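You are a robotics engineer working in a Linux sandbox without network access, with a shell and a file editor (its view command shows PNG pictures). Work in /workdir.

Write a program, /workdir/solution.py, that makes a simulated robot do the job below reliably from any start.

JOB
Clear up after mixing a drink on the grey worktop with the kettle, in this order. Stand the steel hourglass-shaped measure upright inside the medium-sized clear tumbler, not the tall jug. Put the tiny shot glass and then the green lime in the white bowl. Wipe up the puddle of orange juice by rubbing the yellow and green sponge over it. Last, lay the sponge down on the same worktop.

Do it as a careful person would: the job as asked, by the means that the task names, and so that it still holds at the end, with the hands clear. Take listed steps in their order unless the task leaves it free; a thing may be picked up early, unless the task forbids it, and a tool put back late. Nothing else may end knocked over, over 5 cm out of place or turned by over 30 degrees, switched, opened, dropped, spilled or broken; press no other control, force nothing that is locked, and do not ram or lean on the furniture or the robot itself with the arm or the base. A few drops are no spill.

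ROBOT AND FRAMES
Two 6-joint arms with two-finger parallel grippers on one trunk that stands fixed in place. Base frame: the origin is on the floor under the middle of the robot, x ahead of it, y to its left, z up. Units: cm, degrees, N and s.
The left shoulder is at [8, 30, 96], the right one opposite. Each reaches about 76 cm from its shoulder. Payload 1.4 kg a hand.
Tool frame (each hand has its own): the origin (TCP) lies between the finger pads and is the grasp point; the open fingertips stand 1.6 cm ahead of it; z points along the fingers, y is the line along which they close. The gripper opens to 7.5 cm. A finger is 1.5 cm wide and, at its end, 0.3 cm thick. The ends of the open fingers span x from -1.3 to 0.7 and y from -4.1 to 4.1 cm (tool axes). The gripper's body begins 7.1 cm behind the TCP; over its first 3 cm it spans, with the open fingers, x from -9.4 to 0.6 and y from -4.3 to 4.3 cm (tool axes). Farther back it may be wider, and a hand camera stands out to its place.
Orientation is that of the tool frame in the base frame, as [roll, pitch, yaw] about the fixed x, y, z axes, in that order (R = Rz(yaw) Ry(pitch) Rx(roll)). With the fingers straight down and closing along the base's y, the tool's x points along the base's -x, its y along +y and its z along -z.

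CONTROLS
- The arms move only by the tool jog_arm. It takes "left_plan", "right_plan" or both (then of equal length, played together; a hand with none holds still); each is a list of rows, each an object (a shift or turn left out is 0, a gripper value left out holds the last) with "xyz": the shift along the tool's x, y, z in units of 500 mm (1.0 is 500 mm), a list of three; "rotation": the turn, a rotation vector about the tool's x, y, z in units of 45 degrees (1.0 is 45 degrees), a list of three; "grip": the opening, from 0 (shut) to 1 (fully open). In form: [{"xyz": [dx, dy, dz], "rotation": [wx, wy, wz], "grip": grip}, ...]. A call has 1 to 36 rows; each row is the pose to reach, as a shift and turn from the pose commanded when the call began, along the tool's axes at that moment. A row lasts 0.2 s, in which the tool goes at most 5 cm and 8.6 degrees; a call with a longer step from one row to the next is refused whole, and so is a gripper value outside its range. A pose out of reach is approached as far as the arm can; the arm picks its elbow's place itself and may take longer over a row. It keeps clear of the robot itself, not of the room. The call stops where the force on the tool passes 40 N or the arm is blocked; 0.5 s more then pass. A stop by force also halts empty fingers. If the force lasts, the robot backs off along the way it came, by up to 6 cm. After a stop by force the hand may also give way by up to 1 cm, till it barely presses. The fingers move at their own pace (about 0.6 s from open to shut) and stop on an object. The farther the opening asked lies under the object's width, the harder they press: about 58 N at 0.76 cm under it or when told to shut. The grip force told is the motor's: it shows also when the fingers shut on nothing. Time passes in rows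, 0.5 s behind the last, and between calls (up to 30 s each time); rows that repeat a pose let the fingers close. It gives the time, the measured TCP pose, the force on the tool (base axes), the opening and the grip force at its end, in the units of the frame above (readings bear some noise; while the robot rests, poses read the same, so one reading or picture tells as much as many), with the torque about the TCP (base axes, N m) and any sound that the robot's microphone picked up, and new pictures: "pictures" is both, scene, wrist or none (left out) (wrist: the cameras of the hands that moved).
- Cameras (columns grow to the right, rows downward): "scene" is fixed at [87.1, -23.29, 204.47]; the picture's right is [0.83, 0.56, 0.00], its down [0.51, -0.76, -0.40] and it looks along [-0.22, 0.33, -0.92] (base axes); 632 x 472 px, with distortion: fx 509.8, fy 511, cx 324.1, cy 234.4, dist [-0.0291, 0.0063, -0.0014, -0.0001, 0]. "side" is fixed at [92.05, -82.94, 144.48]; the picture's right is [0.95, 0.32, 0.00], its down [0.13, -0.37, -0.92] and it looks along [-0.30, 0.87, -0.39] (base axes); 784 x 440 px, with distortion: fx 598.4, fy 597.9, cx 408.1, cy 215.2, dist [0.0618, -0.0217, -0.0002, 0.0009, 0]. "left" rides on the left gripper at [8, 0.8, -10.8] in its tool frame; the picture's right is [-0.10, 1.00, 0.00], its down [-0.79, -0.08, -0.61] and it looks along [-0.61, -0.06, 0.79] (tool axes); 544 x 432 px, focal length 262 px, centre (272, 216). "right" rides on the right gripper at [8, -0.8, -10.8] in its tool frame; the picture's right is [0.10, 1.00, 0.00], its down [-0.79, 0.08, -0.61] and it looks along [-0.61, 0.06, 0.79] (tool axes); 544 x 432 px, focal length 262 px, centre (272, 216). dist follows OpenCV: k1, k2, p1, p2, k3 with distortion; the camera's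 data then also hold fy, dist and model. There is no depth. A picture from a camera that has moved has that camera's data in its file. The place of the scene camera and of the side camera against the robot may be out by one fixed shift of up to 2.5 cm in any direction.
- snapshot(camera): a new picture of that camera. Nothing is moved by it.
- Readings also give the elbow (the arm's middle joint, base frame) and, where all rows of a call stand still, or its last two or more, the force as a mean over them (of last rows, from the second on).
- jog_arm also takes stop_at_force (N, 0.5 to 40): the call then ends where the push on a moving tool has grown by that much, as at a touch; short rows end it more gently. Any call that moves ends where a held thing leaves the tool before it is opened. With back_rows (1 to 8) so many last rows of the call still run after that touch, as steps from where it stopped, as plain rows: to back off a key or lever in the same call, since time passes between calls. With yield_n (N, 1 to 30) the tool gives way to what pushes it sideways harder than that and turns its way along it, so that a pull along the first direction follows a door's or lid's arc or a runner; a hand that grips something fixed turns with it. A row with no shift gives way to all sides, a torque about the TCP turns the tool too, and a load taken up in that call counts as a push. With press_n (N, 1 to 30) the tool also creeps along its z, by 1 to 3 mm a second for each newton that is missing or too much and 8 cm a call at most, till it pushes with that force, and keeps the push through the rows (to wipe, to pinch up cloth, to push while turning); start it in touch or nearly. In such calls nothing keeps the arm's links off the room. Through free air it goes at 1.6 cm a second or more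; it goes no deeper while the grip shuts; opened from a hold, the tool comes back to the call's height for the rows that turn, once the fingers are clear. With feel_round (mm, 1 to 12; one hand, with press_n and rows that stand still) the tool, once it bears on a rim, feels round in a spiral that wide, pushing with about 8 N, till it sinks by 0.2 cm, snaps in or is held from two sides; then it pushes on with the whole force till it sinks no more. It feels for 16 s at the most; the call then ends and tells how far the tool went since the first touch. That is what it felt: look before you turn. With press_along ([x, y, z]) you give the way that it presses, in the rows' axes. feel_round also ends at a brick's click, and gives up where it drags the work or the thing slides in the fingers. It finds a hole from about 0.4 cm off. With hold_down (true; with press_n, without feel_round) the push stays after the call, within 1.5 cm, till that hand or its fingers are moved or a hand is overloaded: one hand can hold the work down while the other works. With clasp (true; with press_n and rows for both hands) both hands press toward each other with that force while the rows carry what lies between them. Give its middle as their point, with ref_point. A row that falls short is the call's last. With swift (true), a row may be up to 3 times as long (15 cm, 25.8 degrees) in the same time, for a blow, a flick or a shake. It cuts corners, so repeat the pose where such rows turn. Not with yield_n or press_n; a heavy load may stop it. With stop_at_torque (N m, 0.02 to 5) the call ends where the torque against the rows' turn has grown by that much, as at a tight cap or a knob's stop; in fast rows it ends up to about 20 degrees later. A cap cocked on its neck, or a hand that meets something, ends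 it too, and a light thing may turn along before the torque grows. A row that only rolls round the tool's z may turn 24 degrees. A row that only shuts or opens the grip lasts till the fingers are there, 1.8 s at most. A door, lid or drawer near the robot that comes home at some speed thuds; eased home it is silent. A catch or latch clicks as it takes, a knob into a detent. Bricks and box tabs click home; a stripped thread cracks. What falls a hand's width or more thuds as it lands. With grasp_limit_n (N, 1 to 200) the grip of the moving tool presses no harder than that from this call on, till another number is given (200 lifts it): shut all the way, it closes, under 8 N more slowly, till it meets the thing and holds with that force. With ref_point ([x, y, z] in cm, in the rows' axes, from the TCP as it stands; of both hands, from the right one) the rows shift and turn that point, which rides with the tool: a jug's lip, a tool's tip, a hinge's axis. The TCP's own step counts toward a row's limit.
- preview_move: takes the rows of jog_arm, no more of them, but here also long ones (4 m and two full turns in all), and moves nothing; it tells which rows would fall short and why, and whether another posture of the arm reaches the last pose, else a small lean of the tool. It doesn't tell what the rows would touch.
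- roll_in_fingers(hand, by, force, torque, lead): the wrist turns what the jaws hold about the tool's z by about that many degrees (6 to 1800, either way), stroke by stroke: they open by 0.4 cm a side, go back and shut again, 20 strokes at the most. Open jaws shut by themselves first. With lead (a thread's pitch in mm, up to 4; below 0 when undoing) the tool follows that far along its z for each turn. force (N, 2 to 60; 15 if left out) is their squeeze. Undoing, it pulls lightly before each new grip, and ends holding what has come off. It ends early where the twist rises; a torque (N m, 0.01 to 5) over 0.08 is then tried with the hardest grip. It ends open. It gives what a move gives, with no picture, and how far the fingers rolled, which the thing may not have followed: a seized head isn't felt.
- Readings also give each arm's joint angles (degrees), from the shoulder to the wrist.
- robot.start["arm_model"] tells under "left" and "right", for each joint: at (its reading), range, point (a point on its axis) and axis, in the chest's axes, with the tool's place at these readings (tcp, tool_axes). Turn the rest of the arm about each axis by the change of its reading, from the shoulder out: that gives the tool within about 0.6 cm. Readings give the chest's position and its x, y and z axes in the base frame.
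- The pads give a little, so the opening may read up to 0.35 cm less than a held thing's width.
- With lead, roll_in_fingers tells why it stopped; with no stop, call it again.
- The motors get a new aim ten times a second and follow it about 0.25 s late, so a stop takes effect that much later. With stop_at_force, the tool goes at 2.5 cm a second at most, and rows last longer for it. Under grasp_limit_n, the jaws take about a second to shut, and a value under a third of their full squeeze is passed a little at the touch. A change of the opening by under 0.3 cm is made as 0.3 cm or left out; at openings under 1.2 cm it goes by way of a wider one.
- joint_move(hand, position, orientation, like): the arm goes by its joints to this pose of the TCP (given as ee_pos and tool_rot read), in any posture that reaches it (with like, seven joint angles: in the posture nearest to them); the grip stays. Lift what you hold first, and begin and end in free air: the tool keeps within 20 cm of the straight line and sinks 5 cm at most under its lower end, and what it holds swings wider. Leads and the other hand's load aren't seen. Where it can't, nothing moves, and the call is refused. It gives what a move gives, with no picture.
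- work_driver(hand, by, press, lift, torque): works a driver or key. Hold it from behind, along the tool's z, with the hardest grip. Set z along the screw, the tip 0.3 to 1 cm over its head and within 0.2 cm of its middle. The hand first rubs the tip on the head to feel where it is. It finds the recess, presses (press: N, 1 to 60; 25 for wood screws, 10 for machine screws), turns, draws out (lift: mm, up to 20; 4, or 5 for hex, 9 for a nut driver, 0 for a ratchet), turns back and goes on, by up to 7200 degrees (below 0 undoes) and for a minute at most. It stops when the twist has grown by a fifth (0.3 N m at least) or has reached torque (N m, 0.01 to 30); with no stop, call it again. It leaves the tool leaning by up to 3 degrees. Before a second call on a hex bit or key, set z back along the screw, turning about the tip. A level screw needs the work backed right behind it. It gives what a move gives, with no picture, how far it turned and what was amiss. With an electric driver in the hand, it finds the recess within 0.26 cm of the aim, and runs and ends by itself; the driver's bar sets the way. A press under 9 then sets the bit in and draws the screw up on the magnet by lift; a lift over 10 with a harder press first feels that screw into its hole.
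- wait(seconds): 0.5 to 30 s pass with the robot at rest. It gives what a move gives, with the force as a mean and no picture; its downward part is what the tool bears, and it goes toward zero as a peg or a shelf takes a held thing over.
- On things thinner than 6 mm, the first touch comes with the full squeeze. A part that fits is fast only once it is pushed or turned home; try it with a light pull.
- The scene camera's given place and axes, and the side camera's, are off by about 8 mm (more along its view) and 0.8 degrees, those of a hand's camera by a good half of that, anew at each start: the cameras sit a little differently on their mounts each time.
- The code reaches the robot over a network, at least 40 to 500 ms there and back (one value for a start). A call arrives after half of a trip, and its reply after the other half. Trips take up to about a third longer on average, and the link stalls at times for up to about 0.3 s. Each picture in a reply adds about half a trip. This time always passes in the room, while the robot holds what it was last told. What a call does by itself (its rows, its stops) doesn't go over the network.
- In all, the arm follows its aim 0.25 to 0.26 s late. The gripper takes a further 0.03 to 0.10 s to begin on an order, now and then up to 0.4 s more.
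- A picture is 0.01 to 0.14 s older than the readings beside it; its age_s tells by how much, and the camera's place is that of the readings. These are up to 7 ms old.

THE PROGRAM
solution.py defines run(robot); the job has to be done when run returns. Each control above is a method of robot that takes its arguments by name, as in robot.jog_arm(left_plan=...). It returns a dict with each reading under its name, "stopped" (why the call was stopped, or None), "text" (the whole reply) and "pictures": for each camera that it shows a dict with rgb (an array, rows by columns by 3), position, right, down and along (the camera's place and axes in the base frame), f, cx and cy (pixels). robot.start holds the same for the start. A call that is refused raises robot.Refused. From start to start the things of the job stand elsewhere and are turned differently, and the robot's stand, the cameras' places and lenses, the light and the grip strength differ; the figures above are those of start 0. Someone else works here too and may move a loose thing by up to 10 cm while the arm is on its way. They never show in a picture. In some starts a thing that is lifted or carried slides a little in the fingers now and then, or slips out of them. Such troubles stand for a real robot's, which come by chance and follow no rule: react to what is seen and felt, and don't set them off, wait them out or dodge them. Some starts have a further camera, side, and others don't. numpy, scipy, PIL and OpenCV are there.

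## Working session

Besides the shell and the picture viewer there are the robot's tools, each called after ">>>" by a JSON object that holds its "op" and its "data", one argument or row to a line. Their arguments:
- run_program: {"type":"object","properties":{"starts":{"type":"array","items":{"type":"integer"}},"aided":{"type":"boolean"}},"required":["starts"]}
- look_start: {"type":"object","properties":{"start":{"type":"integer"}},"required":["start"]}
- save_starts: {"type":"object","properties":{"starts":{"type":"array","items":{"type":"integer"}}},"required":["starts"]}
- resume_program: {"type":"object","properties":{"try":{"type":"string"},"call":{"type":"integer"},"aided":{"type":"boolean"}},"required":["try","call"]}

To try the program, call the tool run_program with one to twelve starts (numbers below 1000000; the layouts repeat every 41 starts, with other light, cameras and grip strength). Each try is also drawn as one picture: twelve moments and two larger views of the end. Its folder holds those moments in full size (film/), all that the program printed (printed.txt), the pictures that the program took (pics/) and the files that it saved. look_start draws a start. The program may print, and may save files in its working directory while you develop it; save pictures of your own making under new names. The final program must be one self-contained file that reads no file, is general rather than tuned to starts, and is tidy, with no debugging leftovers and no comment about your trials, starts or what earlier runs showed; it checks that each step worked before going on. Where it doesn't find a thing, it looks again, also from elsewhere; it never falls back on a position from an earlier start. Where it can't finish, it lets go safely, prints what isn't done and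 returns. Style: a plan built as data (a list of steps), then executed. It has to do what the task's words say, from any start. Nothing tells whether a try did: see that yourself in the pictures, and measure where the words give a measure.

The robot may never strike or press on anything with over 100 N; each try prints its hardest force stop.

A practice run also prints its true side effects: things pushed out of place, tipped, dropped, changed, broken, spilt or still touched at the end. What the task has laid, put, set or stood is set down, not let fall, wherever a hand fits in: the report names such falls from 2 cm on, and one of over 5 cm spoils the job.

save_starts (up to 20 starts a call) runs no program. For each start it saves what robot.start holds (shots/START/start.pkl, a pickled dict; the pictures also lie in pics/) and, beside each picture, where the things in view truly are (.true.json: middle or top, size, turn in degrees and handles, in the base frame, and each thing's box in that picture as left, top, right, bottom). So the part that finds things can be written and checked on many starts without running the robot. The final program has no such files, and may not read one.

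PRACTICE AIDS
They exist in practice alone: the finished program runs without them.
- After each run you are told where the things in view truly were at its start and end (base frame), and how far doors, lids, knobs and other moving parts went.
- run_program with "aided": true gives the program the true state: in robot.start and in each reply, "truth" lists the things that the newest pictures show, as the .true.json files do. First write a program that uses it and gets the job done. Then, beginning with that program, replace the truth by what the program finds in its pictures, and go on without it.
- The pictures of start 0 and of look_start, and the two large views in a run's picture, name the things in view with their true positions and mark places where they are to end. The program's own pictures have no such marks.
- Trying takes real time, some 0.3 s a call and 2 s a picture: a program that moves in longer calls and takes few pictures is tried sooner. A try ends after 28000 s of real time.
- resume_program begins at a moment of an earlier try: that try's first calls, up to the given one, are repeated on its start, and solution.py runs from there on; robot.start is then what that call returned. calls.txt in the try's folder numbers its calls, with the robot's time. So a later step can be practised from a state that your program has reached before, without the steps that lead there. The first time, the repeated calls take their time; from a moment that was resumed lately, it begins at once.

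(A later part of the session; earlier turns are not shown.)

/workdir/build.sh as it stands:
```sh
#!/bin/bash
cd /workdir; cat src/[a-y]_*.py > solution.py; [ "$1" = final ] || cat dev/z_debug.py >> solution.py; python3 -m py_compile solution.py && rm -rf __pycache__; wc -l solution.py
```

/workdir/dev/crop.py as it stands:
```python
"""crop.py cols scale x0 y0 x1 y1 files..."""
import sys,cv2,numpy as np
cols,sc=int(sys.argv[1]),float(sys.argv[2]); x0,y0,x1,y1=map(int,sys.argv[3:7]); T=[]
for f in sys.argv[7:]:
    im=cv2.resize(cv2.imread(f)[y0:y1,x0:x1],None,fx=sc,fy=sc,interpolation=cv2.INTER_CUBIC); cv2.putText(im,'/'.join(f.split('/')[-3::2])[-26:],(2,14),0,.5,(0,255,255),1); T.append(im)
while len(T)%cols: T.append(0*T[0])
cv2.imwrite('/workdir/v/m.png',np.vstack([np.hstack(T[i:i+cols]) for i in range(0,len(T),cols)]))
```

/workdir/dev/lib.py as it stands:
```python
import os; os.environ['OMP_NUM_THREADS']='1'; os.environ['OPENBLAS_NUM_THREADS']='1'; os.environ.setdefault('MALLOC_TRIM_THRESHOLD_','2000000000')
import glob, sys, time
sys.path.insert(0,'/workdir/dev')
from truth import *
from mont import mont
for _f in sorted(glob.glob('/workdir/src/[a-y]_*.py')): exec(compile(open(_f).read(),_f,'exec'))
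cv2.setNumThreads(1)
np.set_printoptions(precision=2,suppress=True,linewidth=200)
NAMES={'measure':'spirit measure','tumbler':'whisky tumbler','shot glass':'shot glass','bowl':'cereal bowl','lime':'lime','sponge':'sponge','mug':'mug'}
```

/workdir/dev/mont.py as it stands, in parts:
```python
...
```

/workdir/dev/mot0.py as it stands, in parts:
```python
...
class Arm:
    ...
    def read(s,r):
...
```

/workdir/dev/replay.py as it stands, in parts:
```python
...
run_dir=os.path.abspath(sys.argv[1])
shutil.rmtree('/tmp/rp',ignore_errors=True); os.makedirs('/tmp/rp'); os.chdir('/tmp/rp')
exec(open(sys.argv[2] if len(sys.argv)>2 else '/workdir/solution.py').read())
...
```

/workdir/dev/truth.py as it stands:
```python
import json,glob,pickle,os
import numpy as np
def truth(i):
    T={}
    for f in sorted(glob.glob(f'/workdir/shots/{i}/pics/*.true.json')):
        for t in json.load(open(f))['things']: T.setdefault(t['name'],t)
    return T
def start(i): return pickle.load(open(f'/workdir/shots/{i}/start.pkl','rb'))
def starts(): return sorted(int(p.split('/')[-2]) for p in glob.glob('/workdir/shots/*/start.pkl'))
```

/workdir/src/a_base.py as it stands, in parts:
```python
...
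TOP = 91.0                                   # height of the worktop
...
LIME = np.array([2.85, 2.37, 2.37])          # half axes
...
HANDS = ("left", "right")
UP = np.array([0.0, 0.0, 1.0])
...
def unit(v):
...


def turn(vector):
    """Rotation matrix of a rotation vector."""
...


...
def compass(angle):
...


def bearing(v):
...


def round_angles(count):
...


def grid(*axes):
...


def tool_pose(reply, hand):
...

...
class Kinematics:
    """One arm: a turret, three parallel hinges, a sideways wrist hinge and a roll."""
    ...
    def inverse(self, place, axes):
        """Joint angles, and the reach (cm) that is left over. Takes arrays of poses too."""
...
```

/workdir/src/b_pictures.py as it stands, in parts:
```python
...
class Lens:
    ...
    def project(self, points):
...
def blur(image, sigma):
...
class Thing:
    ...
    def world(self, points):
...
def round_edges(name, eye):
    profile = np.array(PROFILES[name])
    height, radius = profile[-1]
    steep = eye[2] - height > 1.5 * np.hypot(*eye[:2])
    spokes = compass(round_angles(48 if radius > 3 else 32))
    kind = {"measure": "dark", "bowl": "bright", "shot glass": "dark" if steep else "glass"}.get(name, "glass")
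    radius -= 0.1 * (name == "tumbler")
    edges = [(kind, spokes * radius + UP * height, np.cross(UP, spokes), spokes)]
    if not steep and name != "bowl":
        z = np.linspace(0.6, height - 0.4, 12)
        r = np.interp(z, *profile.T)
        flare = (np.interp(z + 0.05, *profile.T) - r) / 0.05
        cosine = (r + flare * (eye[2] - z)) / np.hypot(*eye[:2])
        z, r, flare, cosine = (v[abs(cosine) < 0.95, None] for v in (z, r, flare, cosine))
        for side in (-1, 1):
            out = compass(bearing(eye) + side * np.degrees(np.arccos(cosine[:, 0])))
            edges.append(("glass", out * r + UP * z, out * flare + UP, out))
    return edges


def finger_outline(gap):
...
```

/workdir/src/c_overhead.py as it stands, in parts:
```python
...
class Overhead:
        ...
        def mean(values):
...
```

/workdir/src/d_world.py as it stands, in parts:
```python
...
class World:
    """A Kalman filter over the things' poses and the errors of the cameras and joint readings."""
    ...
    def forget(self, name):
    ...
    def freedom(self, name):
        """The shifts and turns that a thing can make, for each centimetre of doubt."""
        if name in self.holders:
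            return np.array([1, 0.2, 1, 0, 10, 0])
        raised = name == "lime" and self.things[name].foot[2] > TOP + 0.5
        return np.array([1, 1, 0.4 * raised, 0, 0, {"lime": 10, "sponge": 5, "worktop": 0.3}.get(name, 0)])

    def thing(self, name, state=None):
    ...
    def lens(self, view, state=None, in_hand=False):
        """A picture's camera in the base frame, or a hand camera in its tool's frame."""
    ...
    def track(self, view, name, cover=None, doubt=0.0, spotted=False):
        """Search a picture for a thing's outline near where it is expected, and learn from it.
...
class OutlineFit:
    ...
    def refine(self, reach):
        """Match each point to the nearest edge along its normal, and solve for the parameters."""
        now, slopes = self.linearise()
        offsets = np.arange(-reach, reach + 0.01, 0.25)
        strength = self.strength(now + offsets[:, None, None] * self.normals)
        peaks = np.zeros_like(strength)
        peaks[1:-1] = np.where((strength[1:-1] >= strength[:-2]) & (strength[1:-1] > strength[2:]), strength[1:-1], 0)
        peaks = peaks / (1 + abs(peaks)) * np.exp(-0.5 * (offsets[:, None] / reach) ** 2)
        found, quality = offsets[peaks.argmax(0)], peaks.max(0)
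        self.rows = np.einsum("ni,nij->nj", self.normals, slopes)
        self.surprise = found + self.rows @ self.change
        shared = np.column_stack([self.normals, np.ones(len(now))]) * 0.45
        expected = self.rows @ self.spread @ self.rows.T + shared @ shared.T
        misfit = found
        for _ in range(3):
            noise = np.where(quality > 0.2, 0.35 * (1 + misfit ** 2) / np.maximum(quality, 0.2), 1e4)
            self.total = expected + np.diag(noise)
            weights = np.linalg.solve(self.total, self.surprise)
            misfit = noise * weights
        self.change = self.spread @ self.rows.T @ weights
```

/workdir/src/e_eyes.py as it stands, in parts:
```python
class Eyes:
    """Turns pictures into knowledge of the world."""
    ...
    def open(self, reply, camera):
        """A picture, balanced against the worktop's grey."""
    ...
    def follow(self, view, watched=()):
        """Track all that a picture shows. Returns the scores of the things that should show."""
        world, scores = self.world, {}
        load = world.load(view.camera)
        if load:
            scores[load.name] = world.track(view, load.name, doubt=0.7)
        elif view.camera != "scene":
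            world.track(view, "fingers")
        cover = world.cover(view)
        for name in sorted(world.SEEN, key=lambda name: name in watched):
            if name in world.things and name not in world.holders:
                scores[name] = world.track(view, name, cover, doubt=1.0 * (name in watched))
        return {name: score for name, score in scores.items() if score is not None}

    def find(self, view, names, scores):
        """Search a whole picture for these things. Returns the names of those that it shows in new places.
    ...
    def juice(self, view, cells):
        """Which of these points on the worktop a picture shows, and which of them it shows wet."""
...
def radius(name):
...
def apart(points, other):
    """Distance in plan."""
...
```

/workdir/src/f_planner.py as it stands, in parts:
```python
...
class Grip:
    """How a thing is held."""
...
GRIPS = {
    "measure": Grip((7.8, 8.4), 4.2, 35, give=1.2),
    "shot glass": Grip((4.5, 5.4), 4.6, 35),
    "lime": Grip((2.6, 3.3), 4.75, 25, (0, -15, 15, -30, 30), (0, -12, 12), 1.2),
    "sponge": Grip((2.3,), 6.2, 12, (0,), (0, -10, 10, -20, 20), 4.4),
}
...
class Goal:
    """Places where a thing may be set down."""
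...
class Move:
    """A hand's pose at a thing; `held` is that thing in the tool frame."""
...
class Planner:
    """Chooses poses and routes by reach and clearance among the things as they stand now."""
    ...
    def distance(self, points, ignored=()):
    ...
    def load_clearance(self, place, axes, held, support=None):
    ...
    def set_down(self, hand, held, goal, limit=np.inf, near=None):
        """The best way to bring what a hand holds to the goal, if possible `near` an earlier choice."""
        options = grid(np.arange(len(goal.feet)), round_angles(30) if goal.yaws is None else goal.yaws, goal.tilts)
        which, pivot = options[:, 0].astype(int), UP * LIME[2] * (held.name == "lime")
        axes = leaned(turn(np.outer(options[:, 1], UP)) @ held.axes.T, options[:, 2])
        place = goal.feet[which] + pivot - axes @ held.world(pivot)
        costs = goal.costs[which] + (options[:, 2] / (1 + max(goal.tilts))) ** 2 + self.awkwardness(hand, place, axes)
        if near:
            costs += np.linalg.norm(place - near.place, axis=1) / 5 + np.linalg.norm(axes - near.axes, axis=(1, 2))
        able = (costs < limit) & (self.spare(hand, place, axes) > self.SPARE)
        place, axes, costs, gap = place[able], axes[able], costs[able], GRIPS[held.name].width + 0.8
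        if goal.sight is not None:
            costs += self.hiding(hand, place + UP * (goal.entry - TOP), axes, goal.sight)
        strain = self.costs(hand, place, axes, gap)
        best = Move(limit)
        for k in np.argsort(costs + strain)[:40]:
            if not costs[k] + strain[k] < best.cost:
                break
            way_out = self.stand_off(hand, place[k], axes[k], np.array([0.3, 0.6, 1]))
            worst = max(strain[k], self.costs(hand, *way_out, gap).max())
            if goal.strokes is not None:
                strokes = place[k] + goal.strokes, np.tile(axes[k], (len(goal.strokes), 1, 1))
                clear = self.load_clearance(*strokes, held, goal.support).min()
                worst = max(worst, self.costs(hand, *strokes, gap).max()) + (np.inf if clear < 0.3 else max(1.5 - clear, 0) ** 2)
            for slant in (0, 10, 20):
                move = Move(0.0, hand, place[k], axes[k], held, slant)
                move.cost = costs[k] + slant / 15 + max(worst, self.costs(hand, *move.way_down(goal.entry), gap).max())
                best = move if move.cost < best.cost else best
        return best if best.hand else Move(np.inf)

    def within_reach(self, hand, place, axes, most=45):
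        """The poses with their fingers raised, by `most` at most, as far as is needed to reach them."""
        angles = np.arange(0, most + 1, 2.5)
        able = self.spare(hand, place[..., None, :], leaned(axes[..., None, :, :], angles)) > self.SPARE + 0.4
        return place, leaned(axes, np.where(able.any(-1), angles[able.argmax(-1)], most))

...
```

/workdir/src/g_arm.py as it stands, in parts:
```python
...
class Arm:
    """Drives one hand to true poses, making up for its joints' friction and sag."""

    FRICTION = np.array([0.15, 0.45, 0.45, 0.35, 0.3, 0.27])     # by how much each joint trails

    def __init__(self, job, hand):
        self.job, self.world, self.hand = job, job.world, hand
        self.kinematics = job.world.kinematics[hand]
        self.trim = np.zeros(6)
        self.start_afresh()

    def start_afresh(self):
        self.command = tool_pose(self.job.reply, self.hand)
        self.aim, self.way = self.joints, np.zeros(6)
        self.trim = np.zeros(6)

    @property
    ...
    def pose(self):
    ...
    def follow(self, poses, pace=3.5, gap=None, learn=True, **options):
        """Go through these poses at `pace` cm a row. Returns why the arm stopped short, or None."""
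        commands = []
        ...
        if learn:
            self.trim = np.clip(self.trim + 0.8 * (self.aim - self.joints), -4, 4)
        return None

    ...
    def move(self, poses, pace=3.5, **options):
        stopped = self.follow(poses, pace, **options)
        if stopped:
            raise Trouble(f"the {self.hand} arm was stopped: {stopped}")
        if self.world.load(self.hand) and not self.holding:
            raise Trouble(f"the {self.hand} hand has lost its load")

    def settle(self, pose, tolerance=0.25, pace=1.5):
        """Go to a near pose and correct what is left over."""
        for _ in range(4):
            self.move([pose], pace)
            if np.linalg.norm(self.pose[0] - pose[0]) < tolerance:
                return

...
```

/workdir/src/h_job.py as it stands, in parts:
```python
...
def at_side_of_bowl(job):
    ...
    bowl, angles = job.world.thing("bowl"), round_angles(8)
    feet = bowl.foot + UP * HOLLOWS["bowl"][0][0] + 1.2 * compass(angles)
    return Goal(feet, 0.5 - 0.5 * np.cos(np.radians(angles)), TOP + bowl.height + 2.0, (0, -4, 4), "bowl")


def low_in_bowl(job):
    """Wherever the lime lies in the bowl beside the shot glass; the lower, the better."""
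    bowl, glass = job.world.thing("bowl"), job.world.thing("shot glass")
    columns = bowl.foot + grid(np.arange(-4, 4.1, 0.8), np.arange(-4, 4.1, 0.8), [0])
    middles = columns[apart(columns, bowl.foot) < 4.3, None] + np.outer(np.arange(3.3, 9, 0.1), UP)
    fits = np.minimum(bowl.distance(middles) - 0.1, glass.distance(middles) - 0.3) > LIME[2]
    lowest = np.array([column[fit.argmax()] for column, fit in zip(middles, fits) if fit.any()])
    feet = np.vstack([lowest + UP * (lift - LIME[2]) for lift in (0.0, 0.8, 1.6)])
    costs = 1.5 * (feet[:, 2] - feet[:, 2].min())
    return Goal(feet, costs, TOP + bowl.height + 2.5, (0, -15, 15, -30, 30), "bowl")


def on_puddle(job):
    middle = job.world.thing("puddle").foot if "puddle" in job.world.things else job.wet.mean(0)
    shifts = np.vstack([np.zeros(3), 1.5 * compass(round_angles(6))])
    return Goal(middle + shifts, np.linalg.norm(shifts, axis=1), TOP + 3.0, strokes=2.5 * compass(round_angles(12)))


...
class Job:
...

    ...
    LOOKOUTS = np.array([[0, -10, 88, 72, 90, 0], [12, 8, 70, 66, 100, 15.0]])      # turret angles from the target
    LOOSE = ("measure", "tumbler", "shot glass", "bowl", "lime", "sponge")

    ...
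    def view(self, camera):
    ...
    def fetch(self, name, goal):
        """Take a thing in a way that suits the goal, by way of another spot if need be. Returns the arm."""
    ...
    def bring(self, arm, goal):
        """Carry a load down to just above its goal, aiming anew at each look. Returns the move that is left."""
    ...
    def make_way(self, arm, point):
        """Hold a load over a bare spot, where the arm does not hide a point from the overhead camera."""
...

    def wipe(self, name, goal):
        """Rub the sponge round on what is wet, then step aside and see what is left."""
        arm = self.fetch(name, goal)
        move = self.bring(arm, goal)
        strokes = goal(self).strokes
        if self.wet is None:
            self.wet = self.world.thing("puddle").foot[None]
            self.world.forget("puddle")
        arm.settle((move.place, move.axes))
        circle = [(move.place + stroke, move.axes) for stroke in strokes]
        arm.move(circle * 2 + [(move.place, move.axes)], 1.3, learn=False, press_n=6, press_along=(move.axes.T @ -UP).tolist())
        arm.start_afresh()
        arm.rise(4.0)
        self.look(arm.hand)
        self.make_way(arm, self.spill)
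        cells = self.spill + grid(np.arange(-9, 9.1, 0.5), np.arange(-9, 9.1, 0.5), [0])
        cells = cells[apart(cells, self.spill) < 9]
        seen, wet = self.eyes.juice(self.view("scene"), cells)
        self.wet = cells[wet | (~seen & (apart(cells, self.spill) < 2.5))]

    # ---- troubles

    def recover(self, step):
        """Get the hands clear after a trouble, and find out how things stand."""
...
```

View /workdir/v/m1.png

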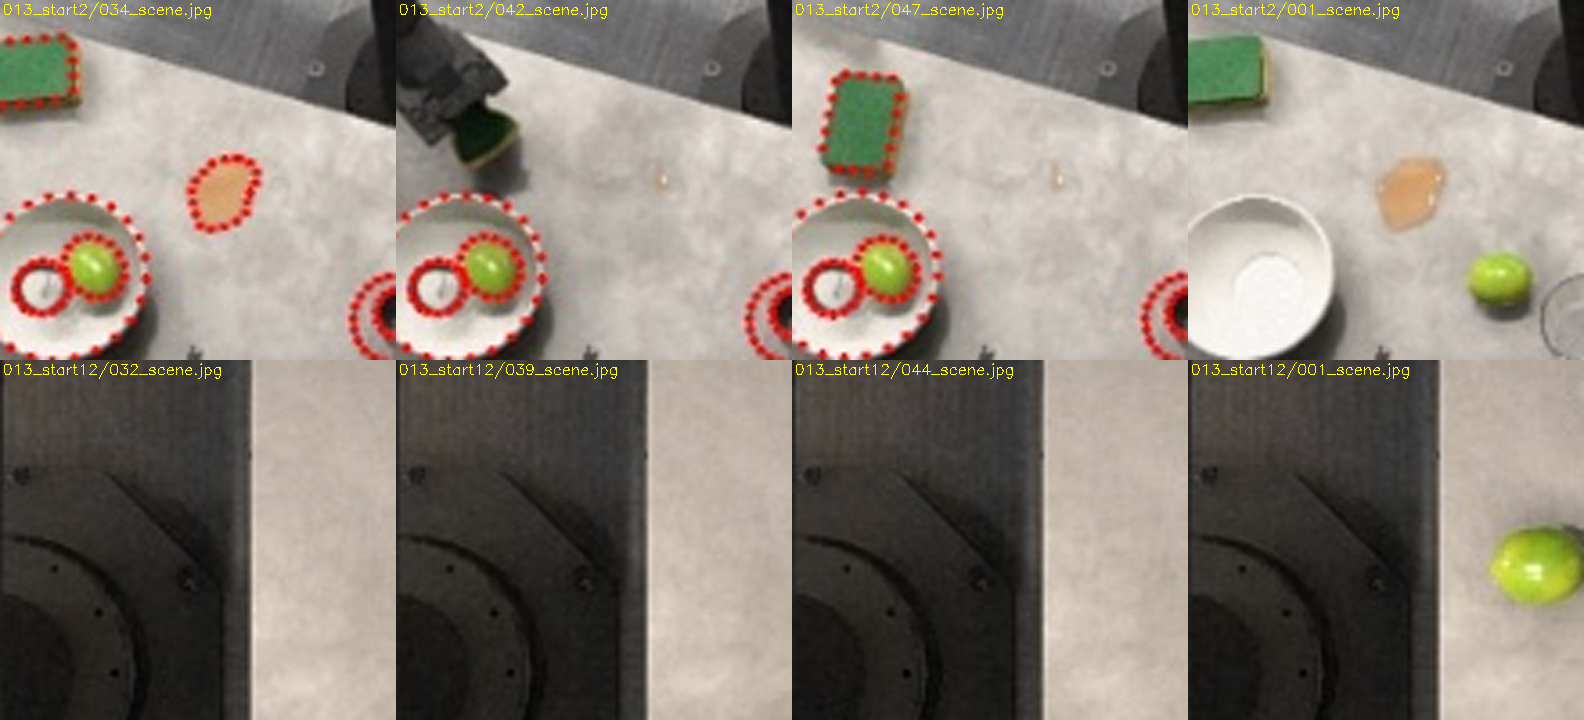

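View /workdir/v/m2.png

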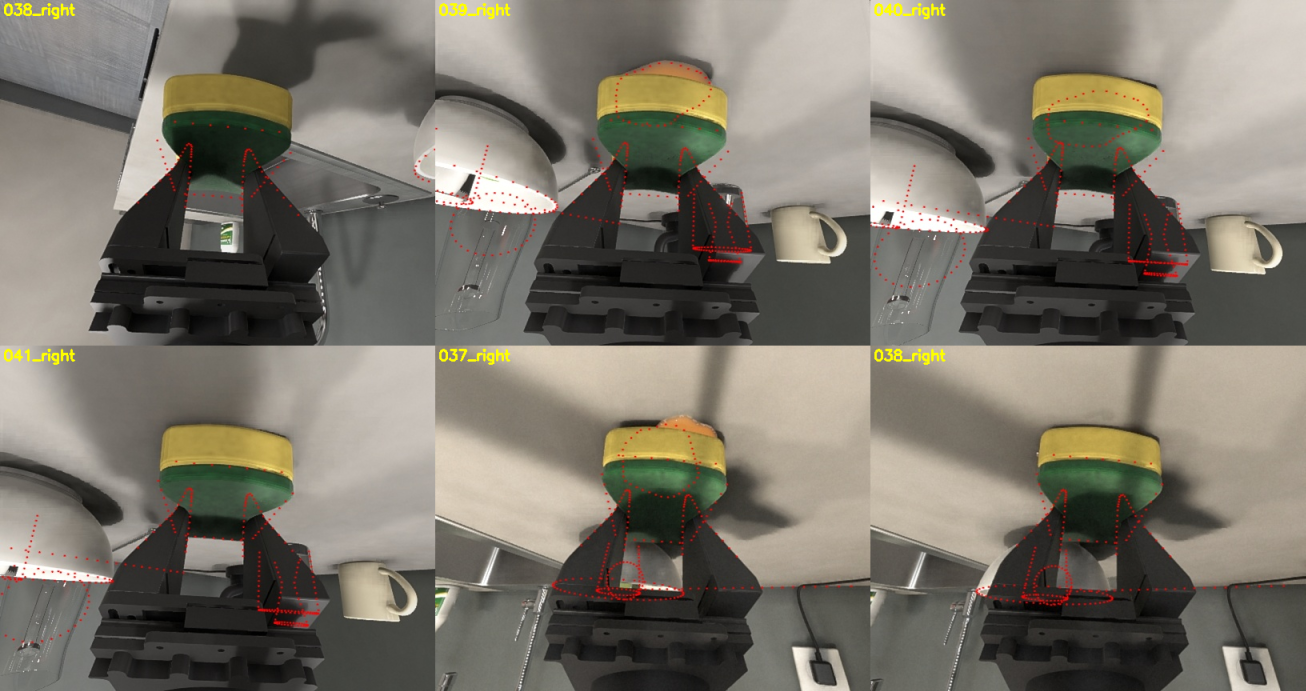

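```bash
cd /workdir && cat > dev/t_rec.py <<'EOF'
from lib import *
import pickle
def load(run):
    st,rec=pickle.load(open(f'/workdir/runs/{run}/rec.pkl','rb'))
    for _,_,r in rec:
        for p in (r.get('pictures') or {}).values(): p['rgb']=cv2.imdecode(p['rgb'],1)
    return st,rec
EOF
cat > /tmp/a.py <<'EOF'
import sys; sys.path.insert(0,'/workdir/dev')
from t_rec import *
st,rec=load('013_start12'); K=Kinematics(st,'right')
p,R=tool_pose(st,'right')
for i,(n,k,r) in enumerate(rec,1):
    if 'right_plan' in k:
        row=k['right_plan'][-1]; p0,R0=p,R
        p,R=p+R@np.array(row.get('xyz',[0,0,0]))*50,R@turn(np.array(row.get('rotation',[0,0,0]))*45)
        if 41<=i<=50 or 112<=i<=117: print(i,len(k['right_plan']),'cmd',K.inverse(p,R)[0].round(1),'read',np.array(r['right_joint angles'])[[0,1,3,4,5,6]],(tool_pose(r,'right')[0]-p).round(2))
        if i==48:
            for row in k['right_plan']: print('    ',K.inverse(p0+R0@np.array(row['xyz'])*50,R0@turn(np.array(row['rotation'])*45))[0].round(1))
        if r['stopped']: p,R=tool_pose(r,'right')
    if 'press_n' in k or r['stopped']: print(i,[l for l in r['text'].split('\n') if not l.startswith(('left','right','chest'))])
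EOF
python3 /tmp/a.py
```

```text
41 4 cmd [31.8 38.1 65.5 10.8 89.  -0.4] read [31.7 37.1 66.6 10.5 88.9 -0.7] [-0.2  -0.28  0.36]
42 1 cmd [31.8 38.1 65.5 10.8 89.  -0.4] read [31.7 37.1 66.6 10.5 88.9 -0.7] [-0.2  -0.28  0.39]
43 4 cmd [32.1 43.1 63.7  8.1 89.  -0.6] read [31.9 41.9 65.2  7.9 88.8 -0.7] [-0.27 -0.38  0.2 ]
44 2 cmd [32.2 43.2 63.3  8.  89.1 -0.6] read [31.9 42.3 64.   7.7 88.8 -0.7] [-0.06 -0.28  0.47]
45 2 cmd [32.2 43.  63.7  8.1 89.1 -0.7] read [32.  42.4 63.9  7.8 88.9 -0.7] [ 0.09 -0.17  0.72]
46 2 cmd [32.3 42.8 64.4  8.1 89.2 -0.8] read [32.  42.5 64.6  8.4 88.9 -0.7] [-0.07 -0.25  0.11]
47 2 cmd [32.3 42.8 64.4  8.1 89.2 -0.8] read [32.1 42.5 64.6  7.9 89.  -0.7] [ 0.05 -0.12  0.24]
48 8 cmd [31.8 35.  63.  16.8 88.3 -0.6] read [31.9 36.4 64.2 17.6 88.4 -0.5] [-0.27 -0.05 -2.63]
     [32.1 40.5 64.8  9.9 88.6 -0.3]
     [32.1 39.7 64.5 10.7 88.5 -0.4]
     [32.1 39.  64.5 11.5 88.5 -0.4]
     [32.  37.9 64.1 12.7 88.4 -0.5]
     [31.9 36.9 63.9 14.  88.4 -0.5]
     [31.8 35.9 63.4 15.4 88.4 -0.6]
     [31.8 35.  63.  16.8 88.3 -0.6]
     [31.8 35.  63.  16.8 88.3 -0.6]
48 ['time: 115.0', 'stops so far: 1', 'stopped in row 8 (right hand): the arm was blocked; the commanded pose is now the measured one']
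49 6 cmd [31.7 36.4 62.6 18.9 87.8  0.1] read [31.7 36.2 63.4 18.6 88.  -0.4] [-0.07 -0.09 -0.24]
50 15 cmd [ 59.2  35.   70.2  10.2 101.1   9. ] read [ 59.1  36.   69.9  10.6 101.    8.5] [ 0.14 -0.01 -1.06]
112 2 cmd [ 37.9  29.9  73.8  53.5 113.5  61.7] read [ 37.7  30.4  72.9  53.3 113.9  61.4] [ 0.53 -0.06  0.14]
113 36 cmd [ 41.3  29.5  74.5  54.7 114.6  65.3] read [ 40.1  29.6  77.8  45.  118.2  63.9] [ 3.04 -0.18 -0.38]
113 ['time: 267.6', 'stops so far: 1']
114 17 cmd [ 38.2  29.7  74.3  53.8 114.   62.1] read [ 37.8  29.6  77.4  45.1 114.1  60.9] [ 1.85  0.98 -0.45]
114 ['time: 271.9', 'stops so far: 1']
115 6 cmd [ 37.8  31.8  62.1  64.  113.2  61.9] read [ 37.5  31.9  70.4  53.9 113.4  61.2] [ 0.99  0.39 -3.47]
116 1 cmd [ 37.8  31.8  62.1  64.  113.2  61.9] read [ 37.5  31.9  70.4  53.9 113.4  61.2] [ 0.99  0.39 -3.46]
117 33 cmd [ 10.9  11.7  82.7  68.4  70.4 -70. ] read [ 11.2  13.   90.9  58.6  70.6 -69.3] [ 0.94  0.34 -4.25]
```

```bash
cd /workdir && cat > dev/t_lag.py <<'EOF'
from t_rec import *
def series(run,hand):
    st,rec=pickle.load(open(f'/workdir/runs/{run}/rec.pkl','rb')); K=Kinematics(st,hand); p,R=tool_pose(st,hand); out=[]; last=K.inverse(p,R)[0]
    for n,k,r in rec:
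        if 'press_n' in k: break
        if hand+'_plan' in k:
            rows=k[hand+'_plan']; P=[(p+R@np.array(row.get('xyz',[0,0,0]))*50,R@turn(np.array(row.get('rotation',[0,0,0]))*45)) for row in rows]
            p,R=P[-1]; C=np.array([K.inverse(*x)[0] for x in P]); read=K.inverse(*tool_pose(r,hand))[0]
            if r['stopped']: p,R=tool_pose(r,hand); continue
            out.append((C,read,r[hand+'_grasp_force']>2))
    return out
if __name__=='__main__':
  for run in sys.argv[1:]:
    for hand in HANDS:
        S=series(run,hand); rows=[]; prev=S[0]
        for s in S[1:]:
            path=np.vstack([prev[0][-1:],s[0]]); d=path[-1]-path[max(-5,-len(path))]
            rows.append((d,s[0][-1]-s[1],s[1]-prev[1])); prev=s
        D,L,M=(np.array(x) for x in zip(*rows)); o=[]
        for j in range(6):
            a,b=L[D[:,j]>1.5,j],L[D[:,j]<-1.5,j]
            o.append(f'{a.mean():5.2f}±{a.std():.2f}/{b.mean():5.2f}±{b.std():.2f}' if len(a) and len(b) else ' '*21)
        print(run[-8:],hand[0],' | '.join(o))
EOF
cd dev; python3 t_lag.py 013_start12 013_start2 007_start3 007_start1 2>&1 | grep -v Warn; python3 - <<'EOF'
from t_lag import *
S=series('013_start2','right')
for a,b in list(zip(S,S[1:]))[8:48]: print(len(b[0]),int(b[2]),'dcmd',(b[0][-1]-a[0][-1])[1:4],'dread',(b[1]-a[1])[1:4],'lag',(b[0][-1]-b[1])[1:4])
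EOF
```

```text
_start12 l  0.49±0.10/-0.54±0.06 |  0.45±0.28/-0.61±0.39 |  0.59±0.35/-0.43±0.20 |  0.06±0.29/-0.61±0.36 |  0.43±0.00/-0.74±0.00 |  0.40±0.13/-0.55±0.00
_start12 r  0.09±0.18/-0.01±0.63 |  0.78±0.32/-0.13±0.51 |  0.33±0.44/-0.75±0.50 |  0.89±0.27/-0.05±0.47 |  0.12±0.13/ 0.04±0.68 |  0.47±0.04/-0.04±0.28
3_start2 l  0.11±0.14/-0.11±0.14 |  0.46±0.23/-0.63±0.40 |  0.47±0.28/-0.44±0.22 |  0.25±0.12/-0.78±0.39 |  0.08±0.00/-0.67±0.00 |  0.13±0.00/-0.43±0.11
3_start2 r  0.17±0.08/-0.04±0.40 |  0.73±0.39/-0.70±0.51 |  0.31±0.38/-0.69±0.36 |  0.28±0.38/-0.65±0.49 |  0.26±0.14/-0.32±0.17 |  0.30±0.17/-0.29±0.21
7_start3 l  0.12±0.12/ 0.05±0.36 |  0.54±0.26/-0.43±0.17 |  0.44±0.45/-0.31±0.57 |  0.23±0.46/-0.54±0.40 |  0.21±0.35/ 0.01±0.28 |  0.01±0.34/-0.19±0.20
7_start3 r -0.14±0.05/-1.16±0.00 |  0.55±0.14/ 0.10±0.00 | -0.01±0.00/-0.57±0.13 |  0.52±0.00/-0.32±0.00 |  0.23±0.00/-1.00±0.00 |  0.11±0.00/-0.97±0.00
7_start1 l                       |                       |                       |                       |                       |                      
Traceback (most recent call last):
  File "/workdir/dev/t_lag.py", line 19, in <module>
    D,L,M=(np.array(x) for x in zip(*rows)); o=[]
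    ^^^^^
ValueError: not enough values to unpack (expected 3, got 0)
4 0 dcmd [ 5.62 -2.89 -2.34] dread [ 5.75 -3.02 -2.3 ] lag [ 1.04 -1.05  0.02]
1 0 dcmd [0. 0. 0.] dread [ 0.02 -0.04  0.02] lag [ 1.02 -1.02  0.  ]
4 0 dcmd [ 5.06 -3.62 -0.66] dread [ 5.25 -3.94 -0.77] lag [ 0.83 -0.7   0.11]
2 1 dcmd [0. 0. 0.] dread [ 0.2  -0.17 -0.32] lag [ 0.63 -0.53  0.43]
9 1 dcmd [-9.19  3.81  5.75] dread [-7.17  3.12  6.75] lag [-1.39  0.16 -0.56]
1 1 dcmd [0. 0. 0.] dread [0. 0. 0.] lag [-1.39  0.16 -0.56]
13 1 dcmd [-18.48  13.27  16.69] dread [-18.82  13.62  17.09] lag [-1.05 -0.19 -0.97]
1 1 dcmd [0. 0. 0.] dread [0. 0. 0.] lag [-1.05 -0.19 -0.97]
4 1 dcmd [ 4.44 -6.28  2.05] dread [ 2.46 -5.34  1.05] lag [ 0.92 -1.12  0.04]
1 1 dcmd [0. 0. 0.] dread [0. 0. 0.] lag [ 0.92 -1.12  0.04]
5 1 dcmd [ -1.58  12.2  -10.02] dread [ 0.77 10.93 -9.01] lag [-1.42  0.14 -0.97]
2 1 dcmd [-1.16  3.48 -3.22] dread [-1.31  3.14 -2.64] lag [-1.28  0.48 -1.55]
1 1 dcmd [0. 0. 0.] dread [ 0.02 -0.07  0.05] lag [-1.29  0.55 -1.61]
2 1 dcmd [-0.39  3.92 -4.26] dread [-0.3   3.75 -4.3 ] lag [-1.39  0.71 -1.57]
3 1 dcmd [ 0.63  2.89 -2.93] dread [-0.09  2.95 -3.47] lag [-0.67  0.65 -1.03]
2 0 dcmd [0. 0. 0.] dread [-0.06  0.17 -0.21] lag [-0.61  0.48 -0.81]
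9 0 dcmd [-5.98 -6.59 11.07] dread [-5.91 -5.22  9.46] lag [-0.69 -0.89  0.8 ]
1 0 dcmd [0. 0. 0.] dread [ 0.01 -0.05  0.05] lag [-0.69 -0.84  0.76]
15 0 dcmd [-64.54  38.05  29.54] dread [-65.16  36.98  30.03] lag [-0.08  0.23  0.27]
19 0 dcmd [ 81.24 -59.82 -11.86] dread [ 80.01 -58.61 -12.04] lag [ 1.15 -0.99  0.45]
1 0 dcmd [0. 0. 0.] dread [0. 0. 0.] lag [ 1.15 -0.99  0.45]
4 0 dcmd [ 1.75  5.13 -5.1 ] dread [ 1.68  4.83 -4.87] lag [ 1.23 -0.69  0.22]
2 0 dcmd [ 0.14 -0.53 -0.05] dread [ 0.85 -0.89  0.21] lag [ 0.52 -0.32 -0.04]
2 0 dcmd [-0.54  0.19 -0.22] dread [-0.02  0.01 -0.25] lag [ 0.   -0.15 -0.  ]
2 0 dcmd [-0.53  0.18 -0.01] dread [-0.05  0.57 -0.53] lag [-0.47 -0.54  0.51]
1 0 dcmd [0. 0. 0.] dread [0. 0. 0.] lag [-0.47 -0.54  0.51]
4 0 dcmd [-0.12  6.27 -7.48] dread [-0.38  4.91 -6.11] lag [-0.22  0.81 -0.85]
2 0 dcmd [ 0.11  1.03 -1.01] dread [ 0.07  1.09 -1.03] lag [-0.18  0.76 -0.83]
2 1 dcmd [0. 0. 0.] dread [ 0.02 -0.05  0.06] lag [-0.2   0.8  -0.88]
9 1 dcmd [ -3.63 -10.73  13.73] dread [-2.85 -8.97 12.6 ] lag [-0.98 -0.96  0.25]
1 1 dcmd [0. 0. 0.] dread [ 0.05 -0.16  0.11] lag [-1.03 -0.8   0.14]
18 1 dcmd [-17.01  21.49  -9.88] dread [-17.16  20.88  -9.18] lag [-0.88 -0.19 -0.56]
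1 1 dcmd [0. 0. 0.] dread [ 0.   -0.03  0.02] lag [-0.88 -0.16 -0.59]
6 1 dcmd [  7.73 -12.28   6.65] dread [  6.66 -12.33   6.51] lag [ 0.19 -0.1  -0.45]
1 1 dcmd [0. 0. 0.] dread [0. 0. 0.] lag [ 0.19 -0.1  -0.45]
5 1 dcmd [-0.24  3.52 -1.14] dread [ 1.06  3.23 -0.87] lag [-1.11  0.19 -0.71]
2 1 dcmd [-0.53  1.1  -1.39] dread [-0.46  0.91 -1.15] lag [-1.18  0.38 -0.95]
1 1 dcmd [0. 0. 0.] dread [0. 0. 0.] lag [-1.18  0.38 -0.95]
2 1 dcmd [-0.51  1.81 -1.77] dread [-0.38  1.63 -1.58] lag [-1.32  0.56 -1.14]
2 1 dcmd [-0.31  1.5  -1.35] dread [-0.01  0.73 -0.72] lag [-1.62  1.33 -1.77]
```

```bash
cd /workdir && python3 - <<'EOF'
def sub(f, a, b, n=1):
    s = open(f).read(); assert s.count(a) >= 1, (f, a[:60]); open(f, 'w').write(s.replace(a, b) if n == 0 else s.replace(a, b, n))
f='src/b_pictures.py'
sub(f, '''            edges.append(("glass", out * r + UP * z, out * flare + UP, out))
''', '''            edges.append(("glass", out * r + UP * z, out * flare + UP, out))
        out = compass(bearing(eye) + np.linspace(-55, 55, 16))
        edges.append(("glass", out * profile[0, 1], np.cross(UP, out), out - UP))
''')
f='src/d_world.py'
sub(f, '''            return np.array([1, 0.2, 1, 0, 10, 0])
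''', '''            firm = 0.4 if name in self.CLEAR else 1.0
            return np.array([firm, 0.05, firm, 0, 10, 0])
''')
f='src/e_eyes.py'
sub(f, '''        if load:
            scores[load.name] = world.track(view, load.name, doubt=0.7)
        elif view.camera != "scene":
''', '''        if load and load.name != "sponge":                  # a squeezed sponge has lost its shape
            scores[load.name] = world.track(view, load.name, doubt=0.7)
        elif view.camera != "scene" and not load:
''')
EOF
./build.sh; export MALLOC_TRIM_THRESHOLD_=2000000000 MALLOC_MMAP_THRESHOLD_=2000000000
sed -i "s#^shutil.rmtree('/tmp/rp',ignore_errors=True); os.makedirs('/tmp/rp'); os.chdir('/tmp/rp')#out=os.environ.get('RP','/tmp/rp'); shutil.rmtree(out,ignore_errors=True); os.makedirs(out); os.chdir(out)#" dev/replay.py
(RP=/tmp/rp2 python3 dev/replay.py runs/013_start2 & RP=/tmp/rp12 python3 dev/replay.py runs/013_start12; wait); grep -h "held" /tmp/rp2/log.txt /tmp/rp12/log.txt | grep -v " spo" | sed 's/J\[[^]]*\]//' | cut -c1-150 | head -34;  python3 dev/crop.py 4 2.2 190 70 370 290 /tmp/rp2/ov/0{11,20,22,23}* /tmp/rp12/ov/{011,017,019,020}*
```

```text
1783 solution.py
put the shot glass in the bowl: the right arm was stopped: stopped in row 8 (right hand): the arm was blocked; the commanded pose is now the measured one
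  #11 left mea62 pud71 lim72 bow72 tum79   held [4.7 0.0 6.0][-37.2 -0.2 -43.6] lim>[51.9 5.6 91.0] tum>[54.3 14.8 91.0]
  #12 left mea70 bow86 wor70 sho46 tum92   held [4.7 0.0 6.1][-37.2 -0.2 -43.6]
  #13 left mea74 lim72 bow83 wor71 sho49 tum92   held [4.7 0.0 6.1][-37.2 -0.2 -43.6]
  #14 left mea60 lim66 bow88 sho49 tum83   held [5.0 0.0 5.7][-37.4 -0.2 -43.4]
  #20 right sho39 wor46 mea37 tum-0   held [4.0 0.0 2.1][-51.1 -0.5 -25.9]
  #21 right sho29 wor74 bow79   held [4.0 0.0 2.1][-51.1 -0.5 -25.9]
  #22 right sho25 wor75 bow77   held [4.0 0.0 2.1][-51.1 -0.5 -25.9]
  #23 right sho51 bow62   held [4.0 0.0 2.0][-51.3 -0.5 -25.6]
  #29 right lim39 mea37   held [1.8 0.4 2.0][-37.1 -9.1 -42.7]
  #30 right lim55 tum79 sho89 bow67   held [1.8 0.4 2.3][-35.7 -9.1 -43.9] sho>[58.8 -15.6 92.1]
  #31 right lim54 tum82 sho80 bow48   held [1.7 0.4 2.4][-34.8 -9.1 -44.6]
  #32 right lim51 mea63 tum45 sho78 bow51   held [1.7 0.4 2.4][-34.4 -9.1 -45.0]
  #38 right    held [1.3 -0.0 2.0][-28.7 0.1 -49.6]
  #39 right lim-0 bow80   held [1.3 -0.0 2.0][-28.7 0.1 -49.6]
  #40 right lim-0   held [1.3 -0.0 2.0][-28.7 0.1 -49.6]
  #41 right lim-0   held [1.3 -0.0 2.0][-28.7 0.1 -49.6]
  #44 right mea54 tum56 sho69   held [1.3 -0.0 2.0][-28.7 0.1 -49.6]
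  #45 right mea52 tum71   held [1.3 -0.0 2.0][-28.7 0.1 -49.6]
  #10 left mea67 pud71 lim67 bow83 tum69 sho66   held [4.7 0.0 6.1][-36.7 -0.0 -44.0]
  #11 left mea71 wor75 sho68 tum91   held [4.7 0.0 6.1][-36.8 -0.0 -43.9]
  #12 left mea66 wor76 sho69 tum93   held [4.7 0.0 6.1][-36.8 -0.0 -43.9]
  #13 left mea57 sho66 tum77   held [5.1 0.0 6.3][-37.4 -0.0 -43.4]
  #19 right sho39 wor71 bow71   held [3.2 -0.1 2.5][-47.4 0.8 -32.2]
  #20 right sho37 wor72 bow79   held [3.2 -0.1 2.4][-47.3 0.8 -32.3]
  #21 right sho-2 bow75   held [3.2 -0.1 2.4][-47.3 0.8 -32.3]
  #26 right lim61 pud63 bow76 mea65 tum64 sho44   held [1.4 -0.0 1.9][-31.3 0.4 -48.0]
  #27 right lim54 wor76 sho79 bow77   held [1.3 -0.0 2.0][-30.8 0.4 -48.3]
  #28 right lim54 wor76 sho78 bow78   held [1.3 -0.0 2.1][-30.5 0.4 -48.5]
  #29 right lim24 sho67 bow-19   held [1.3 -0.0 2.1][-30.5 0.4 -48.5]
  #35 right lim48 bow80 wor70   held [1.0 -0.0 2.0][-24.4 0.0 -51.8]
  #36 right pud57   held [1.0 -0.0 2.0][-24.4 0.0 -51.8]
  #37 right    held [1.0 -0.0 2.0][-24.4 0.0 -51.8]
  #38 right    held [1.0 -0.0 2.0][-24.4 0.0 -51.8]
  #41 right tum45   held [1.0 -0.0 2.0][-24.4 0.0 -51.8]
```

View /workdir/v/m.png

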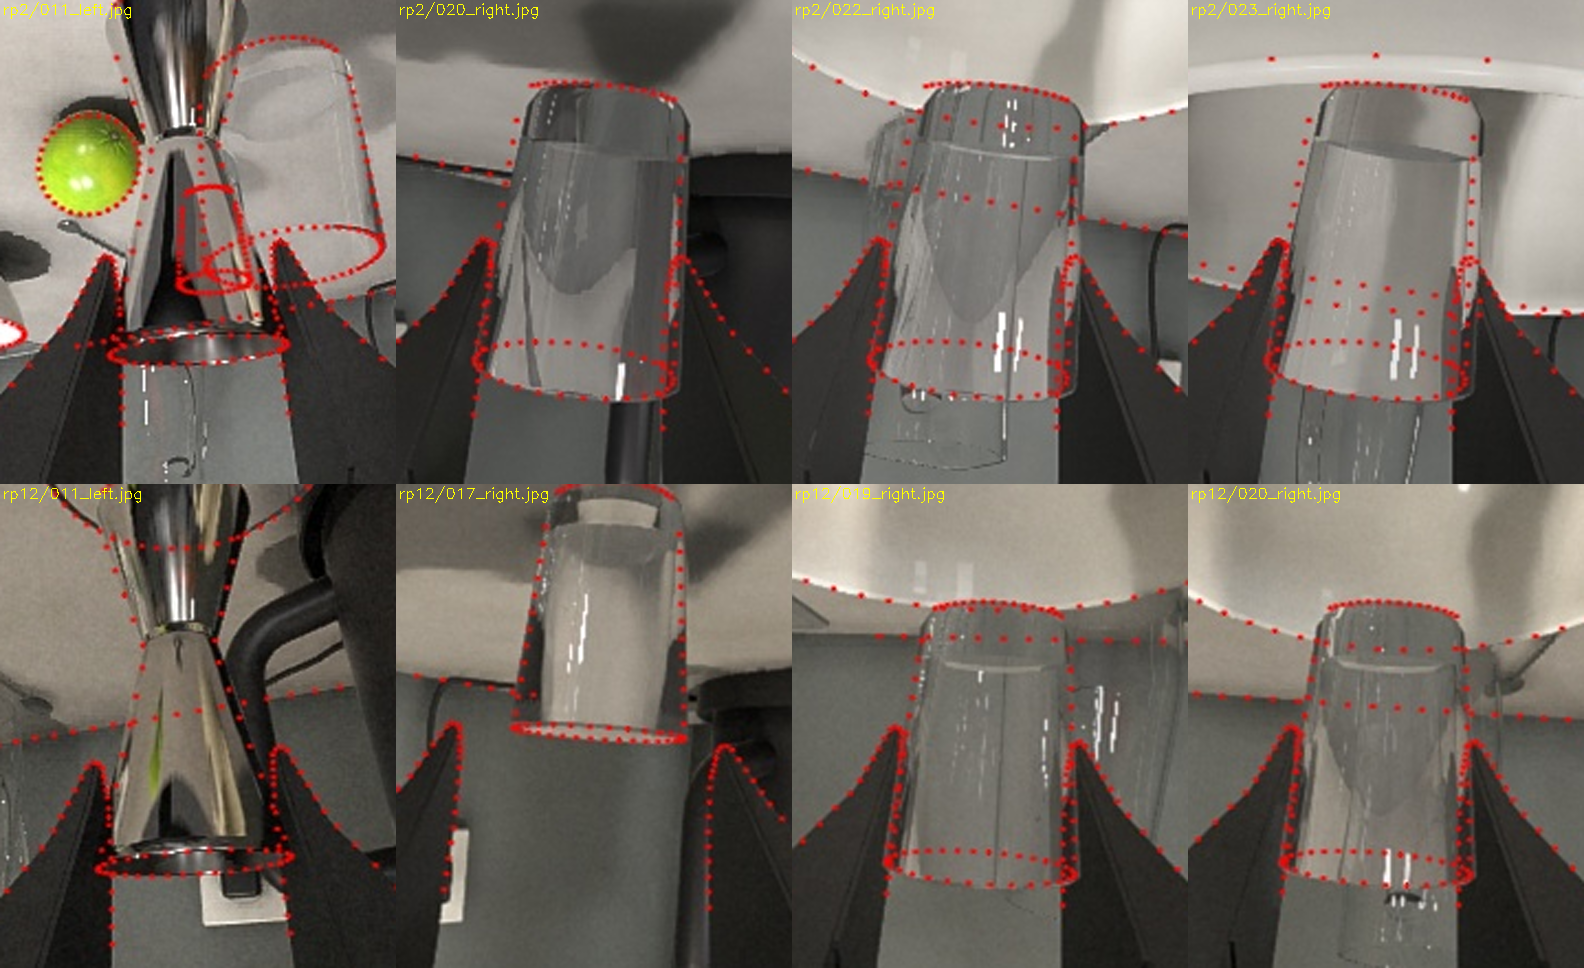

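```bash
cd /workdir && python3 - <<'EOF'
def sub(f, a, b, n=1):
    s = open(f).read(); assert s.count(a) >= 1, (f, a[:60]); open(f, 'w').write(s.replace(a, b) if n == 0 else s.replace(a, b, n))
f='src/b_pictures.py'
sub(f, '''    kind = {"measure"''', '''    if eye[2] < height:                      # from below, only the near side of the rim shows
        spokes = compass(bearing(eye) + np.linspace(-70, 70, 20))
    kind = {"measure"''')
sub(f, '''edges = [(kind, spokes * radius + UP * height, np.cross(UP, spokes), spokes)]''',
       '''edges = [(kind, spokes * radius + UP * height, np.cross(UP, spokes), spokes + 20 * UP * (eye[2] < height))]''')

f='src/g_arm.py'
sub(f, 'np.array([0.15, 0.45, 0.45, 0.35, 0.3, 0.27])', 'np.array([0.2, 0.55, 0.5, 0.4, 0.3, 0.27]) ')
sub(f, '''        self.aim, self.way = self.joints, np.zeros(6)
        self.trim = np.zeros(6)
''', '''        self.aim, self.way = self.joints, np.zeros(6)
''')
sub(f, 'np.clip(self.trim + 0.8 * (self.aim - self.joints), -4, 4)', 'np.clip(self.trim + 0.7 * (self.aim - self.joints), -2, 2)')
sub(f, '''        stopped = self.follow(poses, pace, **options)
''', '''        stopped = self.follow(poses, pace, **options)
        if stopped and "blocked" in stopped:                 # friction alone can look like that, once
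            nearest = np.argmin([np.linalg.norm(place - self.pose[0]) for place, _ in poses])
            stopped = self.follow(poses[nearest:], pace, **options)
''')
sub(f, '''        for _ in range(4):
            self.move([pose], pace)
            if np.linalg.norm(self.pose[0] - pose[0]) < tolerance:
''', '''        for _ in range(3):
            self.move([pose], pace)
            if np.linalg.norm((self.pose[0] - pose[0]) * [1, 1, 0.7]) < tolerance:
''')

f='src/f_planner.py'
sub(f, 'Grip((2.3,), 6.2, 12,', 'Grip((2.4,), 6.2, 12,')
s=open(f).read()
a=s.index('            if goal.strokes is not None:'); b=s.index('            for slant in (0, 10, 20):')
s=s[:a]+'''            if goal.strokes is not None:
                worst = max(worst, self.stroke_costs(Move(0.0, hand, place[k], axes[k], held), goal.strokes).max())
'''+s[b:]
s=s.replace('''    def within_reach(''','''    def stroke_costs(self, move, strokes):
        """What speaks against sliding a load over the worktop by each of these shifts."""
        poses = move.place + strokes, np.tile(move.axes, (len(strokes), 1, 1))
        clear = self.load_clearance(*poses, move.held, "worktop")
        return (self.costs(move.hand, *poses, GRIPS[move.held.name].width - 1)
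                + np.where(clear < 0.3, np.inf, np.maximum(1.5 - clear, 0) ** 2))

    def within_reach(''',1)
open(f,'w').write(s)

f='src/h_job.py'
s=open(f).read()
a=s.index('def low_in_bowl'); b=s.index('def on_puddle')
s=s[:a]+'''def low_in_bowl(job):
    """Against the bowl's wall, as low as it goes without pushing the shot glass."""
    bowl, glass = job.world.thing("bowl"), job.world.thing("shot glass")
    columns = bowl.foot + (np.arange(2.6, 4.3, 0.4)[:, None, None] * compass(round_angles(24))).reshape(-1, 3)
    middles = columns[:, None] + np.outer(np.arange(3.3, 9, 0.1), UP)
    lowest = middles[np.arange(len(middles)), (bowl.distance(middles) > LIME[2] + 0.1).argmax(1)]
    overlap = np.maximum(LIME[2] + radius("shot glass") + 0.2 - apart(lowest, glass.foot), 0)
    costs = 1.5 * (lowest[:, 2] - TOP) + 5 * overlap
    best = np.argsort(costs)[:30]
    feet = np.vstack([lowest[best] + UP * (lift - LIME[2]) for lift in (0.0, 0.8)])
    costs = np.r_[costs[best], costs[best] + 2.0] - costs.min()
    return Goal(feet, costs, TOP + bowl.height + 2.5, (0, -15, 15, -30, 30), "bowl")


'''+s[b:]
s=s.replace('1.2 * compass(angles)','1.4 * compass(angles)')
s=s.replace('strokes=2.5 * compass(round_angles(12))','strokes=2.2 * compass(round_angles(12))')
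a=s.index('    def wipe(self'); b=s.index('    # ---- troubles')
s=s[:a]+'''    def wipe(self, name, goal):
        """Rub the sponge round on what is wet, then step aside and see what is left."""
        arm = self.fetch(name, goal)
        move = self.bring(arm, goal)
        if self.wet is None:
            self.wet = self.world.thing("puddle").foot[None]
            self.world.forget("puddle")
        planner, circle = Planner(self.world), unit(goal(self).strokes)
        widths = np.full(len(circle), 2.2)
        for width in (2.7, 3.2, 3.7):
            widths[planner.stroke_costs(move, width * circle) < planner.stroke_costs(move, 0 * circle) + 1.5] = width
        wide = circle * widths[:, None]
        strokes = np.vstack([np.zeros(3), 0.5 * wide, wide, wide[:1], wide[::-1], 0.5 * wide[::-1], np.zeros(3)])
        pressed = move.place - self.PRESS * (UP + 0.5 * unit(move.axes[:, 2] * [1, 1, 0]))      # the wrist gives way forward
        poses = [(pressed + stroke, move.axes) for stroke in strokes] + [(move.place + 3 * UP, move.axes)]
        arm.move(poses, 1.6, learn=False)
        self.make_way(arm, self.spill)
        cells = self.spill + grid(np.arange(-9, 9.1, 0.3), np.arange(-9, 9.1, 0.3), [0])
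        cells = cells[apart(cells, self.spill) < 9]
        seen, wet = self.eyes.juice(self.view("scene"), cells)
        self.wet = cells[wet | (~seen & (apart(cells, self.spill) < 2.5))]

'''+s[b:]
s=s.replace('''    LOOSE = (''','''    PRESS = 1.5                              # how far below the worktop the sponge is aimed while it wipes
    LOOSE = (''',1)
open(f,'w').write(s)
EOF
cat > /tmp/a.py <<'EOF'
import sys; sys.path.insert(0,'/workdir/dev')
from t_rec import *
T=[]
for run in ('013_start2','013_start12'):
    st,rec=load(run); W=World(st); E=Eyes(W); S=[r for _,_,r in rec if 'scene' in (r.get('pictures') or {})]
    v=E.open(S[0],'scene'); E.find(v,Eyes.ORDER,{}); c=W.lens(v).project(W.thing('puddle').foot).astype(int)
    for r in (S[0],S[-3],S[-1]):
        v=E.open(r,'scene'); sl=np.s_[c[1]-45:c[1]+45,c[0]-45:c[0]+45]
        red,green,blue=np.moveaxis(v.log,-1,0); rb=blur(red-blue,1.0); rb=rb-cv2.medianBlur(np.uint8(np.clip(rb*200+128,0,255)),31)/200+128/200
        o=blur(v.maps['orange'],1.0)[sl]; print(run,o[25:65,25:65].max(),rb[sl][25:65,25:65].max(),rb[sl][25:65,25:65].std())
        T.append(np.vstack([r['pictures']['scene']['rgb'][sl][...,::-1],np.dstack([np.clip(o*500,0,255)]*3),np.dstack([np.clip(rb[sl]*1000+50,0,255)]*3)]))
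cv2.imwrite('/workdir/v/m.png',cv2.resize(np.hstack(T).astype(np.uint8),None,fx=2.8,fy=2.8))
EOF
python3 /tmp/a.py
```

```text
013_start2 0.9995316 0.5772856211662293 0.15939004768020695
013_start2 0.28364924 0.15731362819671635 0.015804479054883934
013_start2 0.2117582 0.13430218219757084 0.013802812228113104
013_start12 0.9995642 0.49211372613906856 0.1425857344527303
013_start12 0.22635081 0.13974287152290343 0.012831035702520232
013_start12 0.20125215 0.13681285619735717 0.012122766873721156
```

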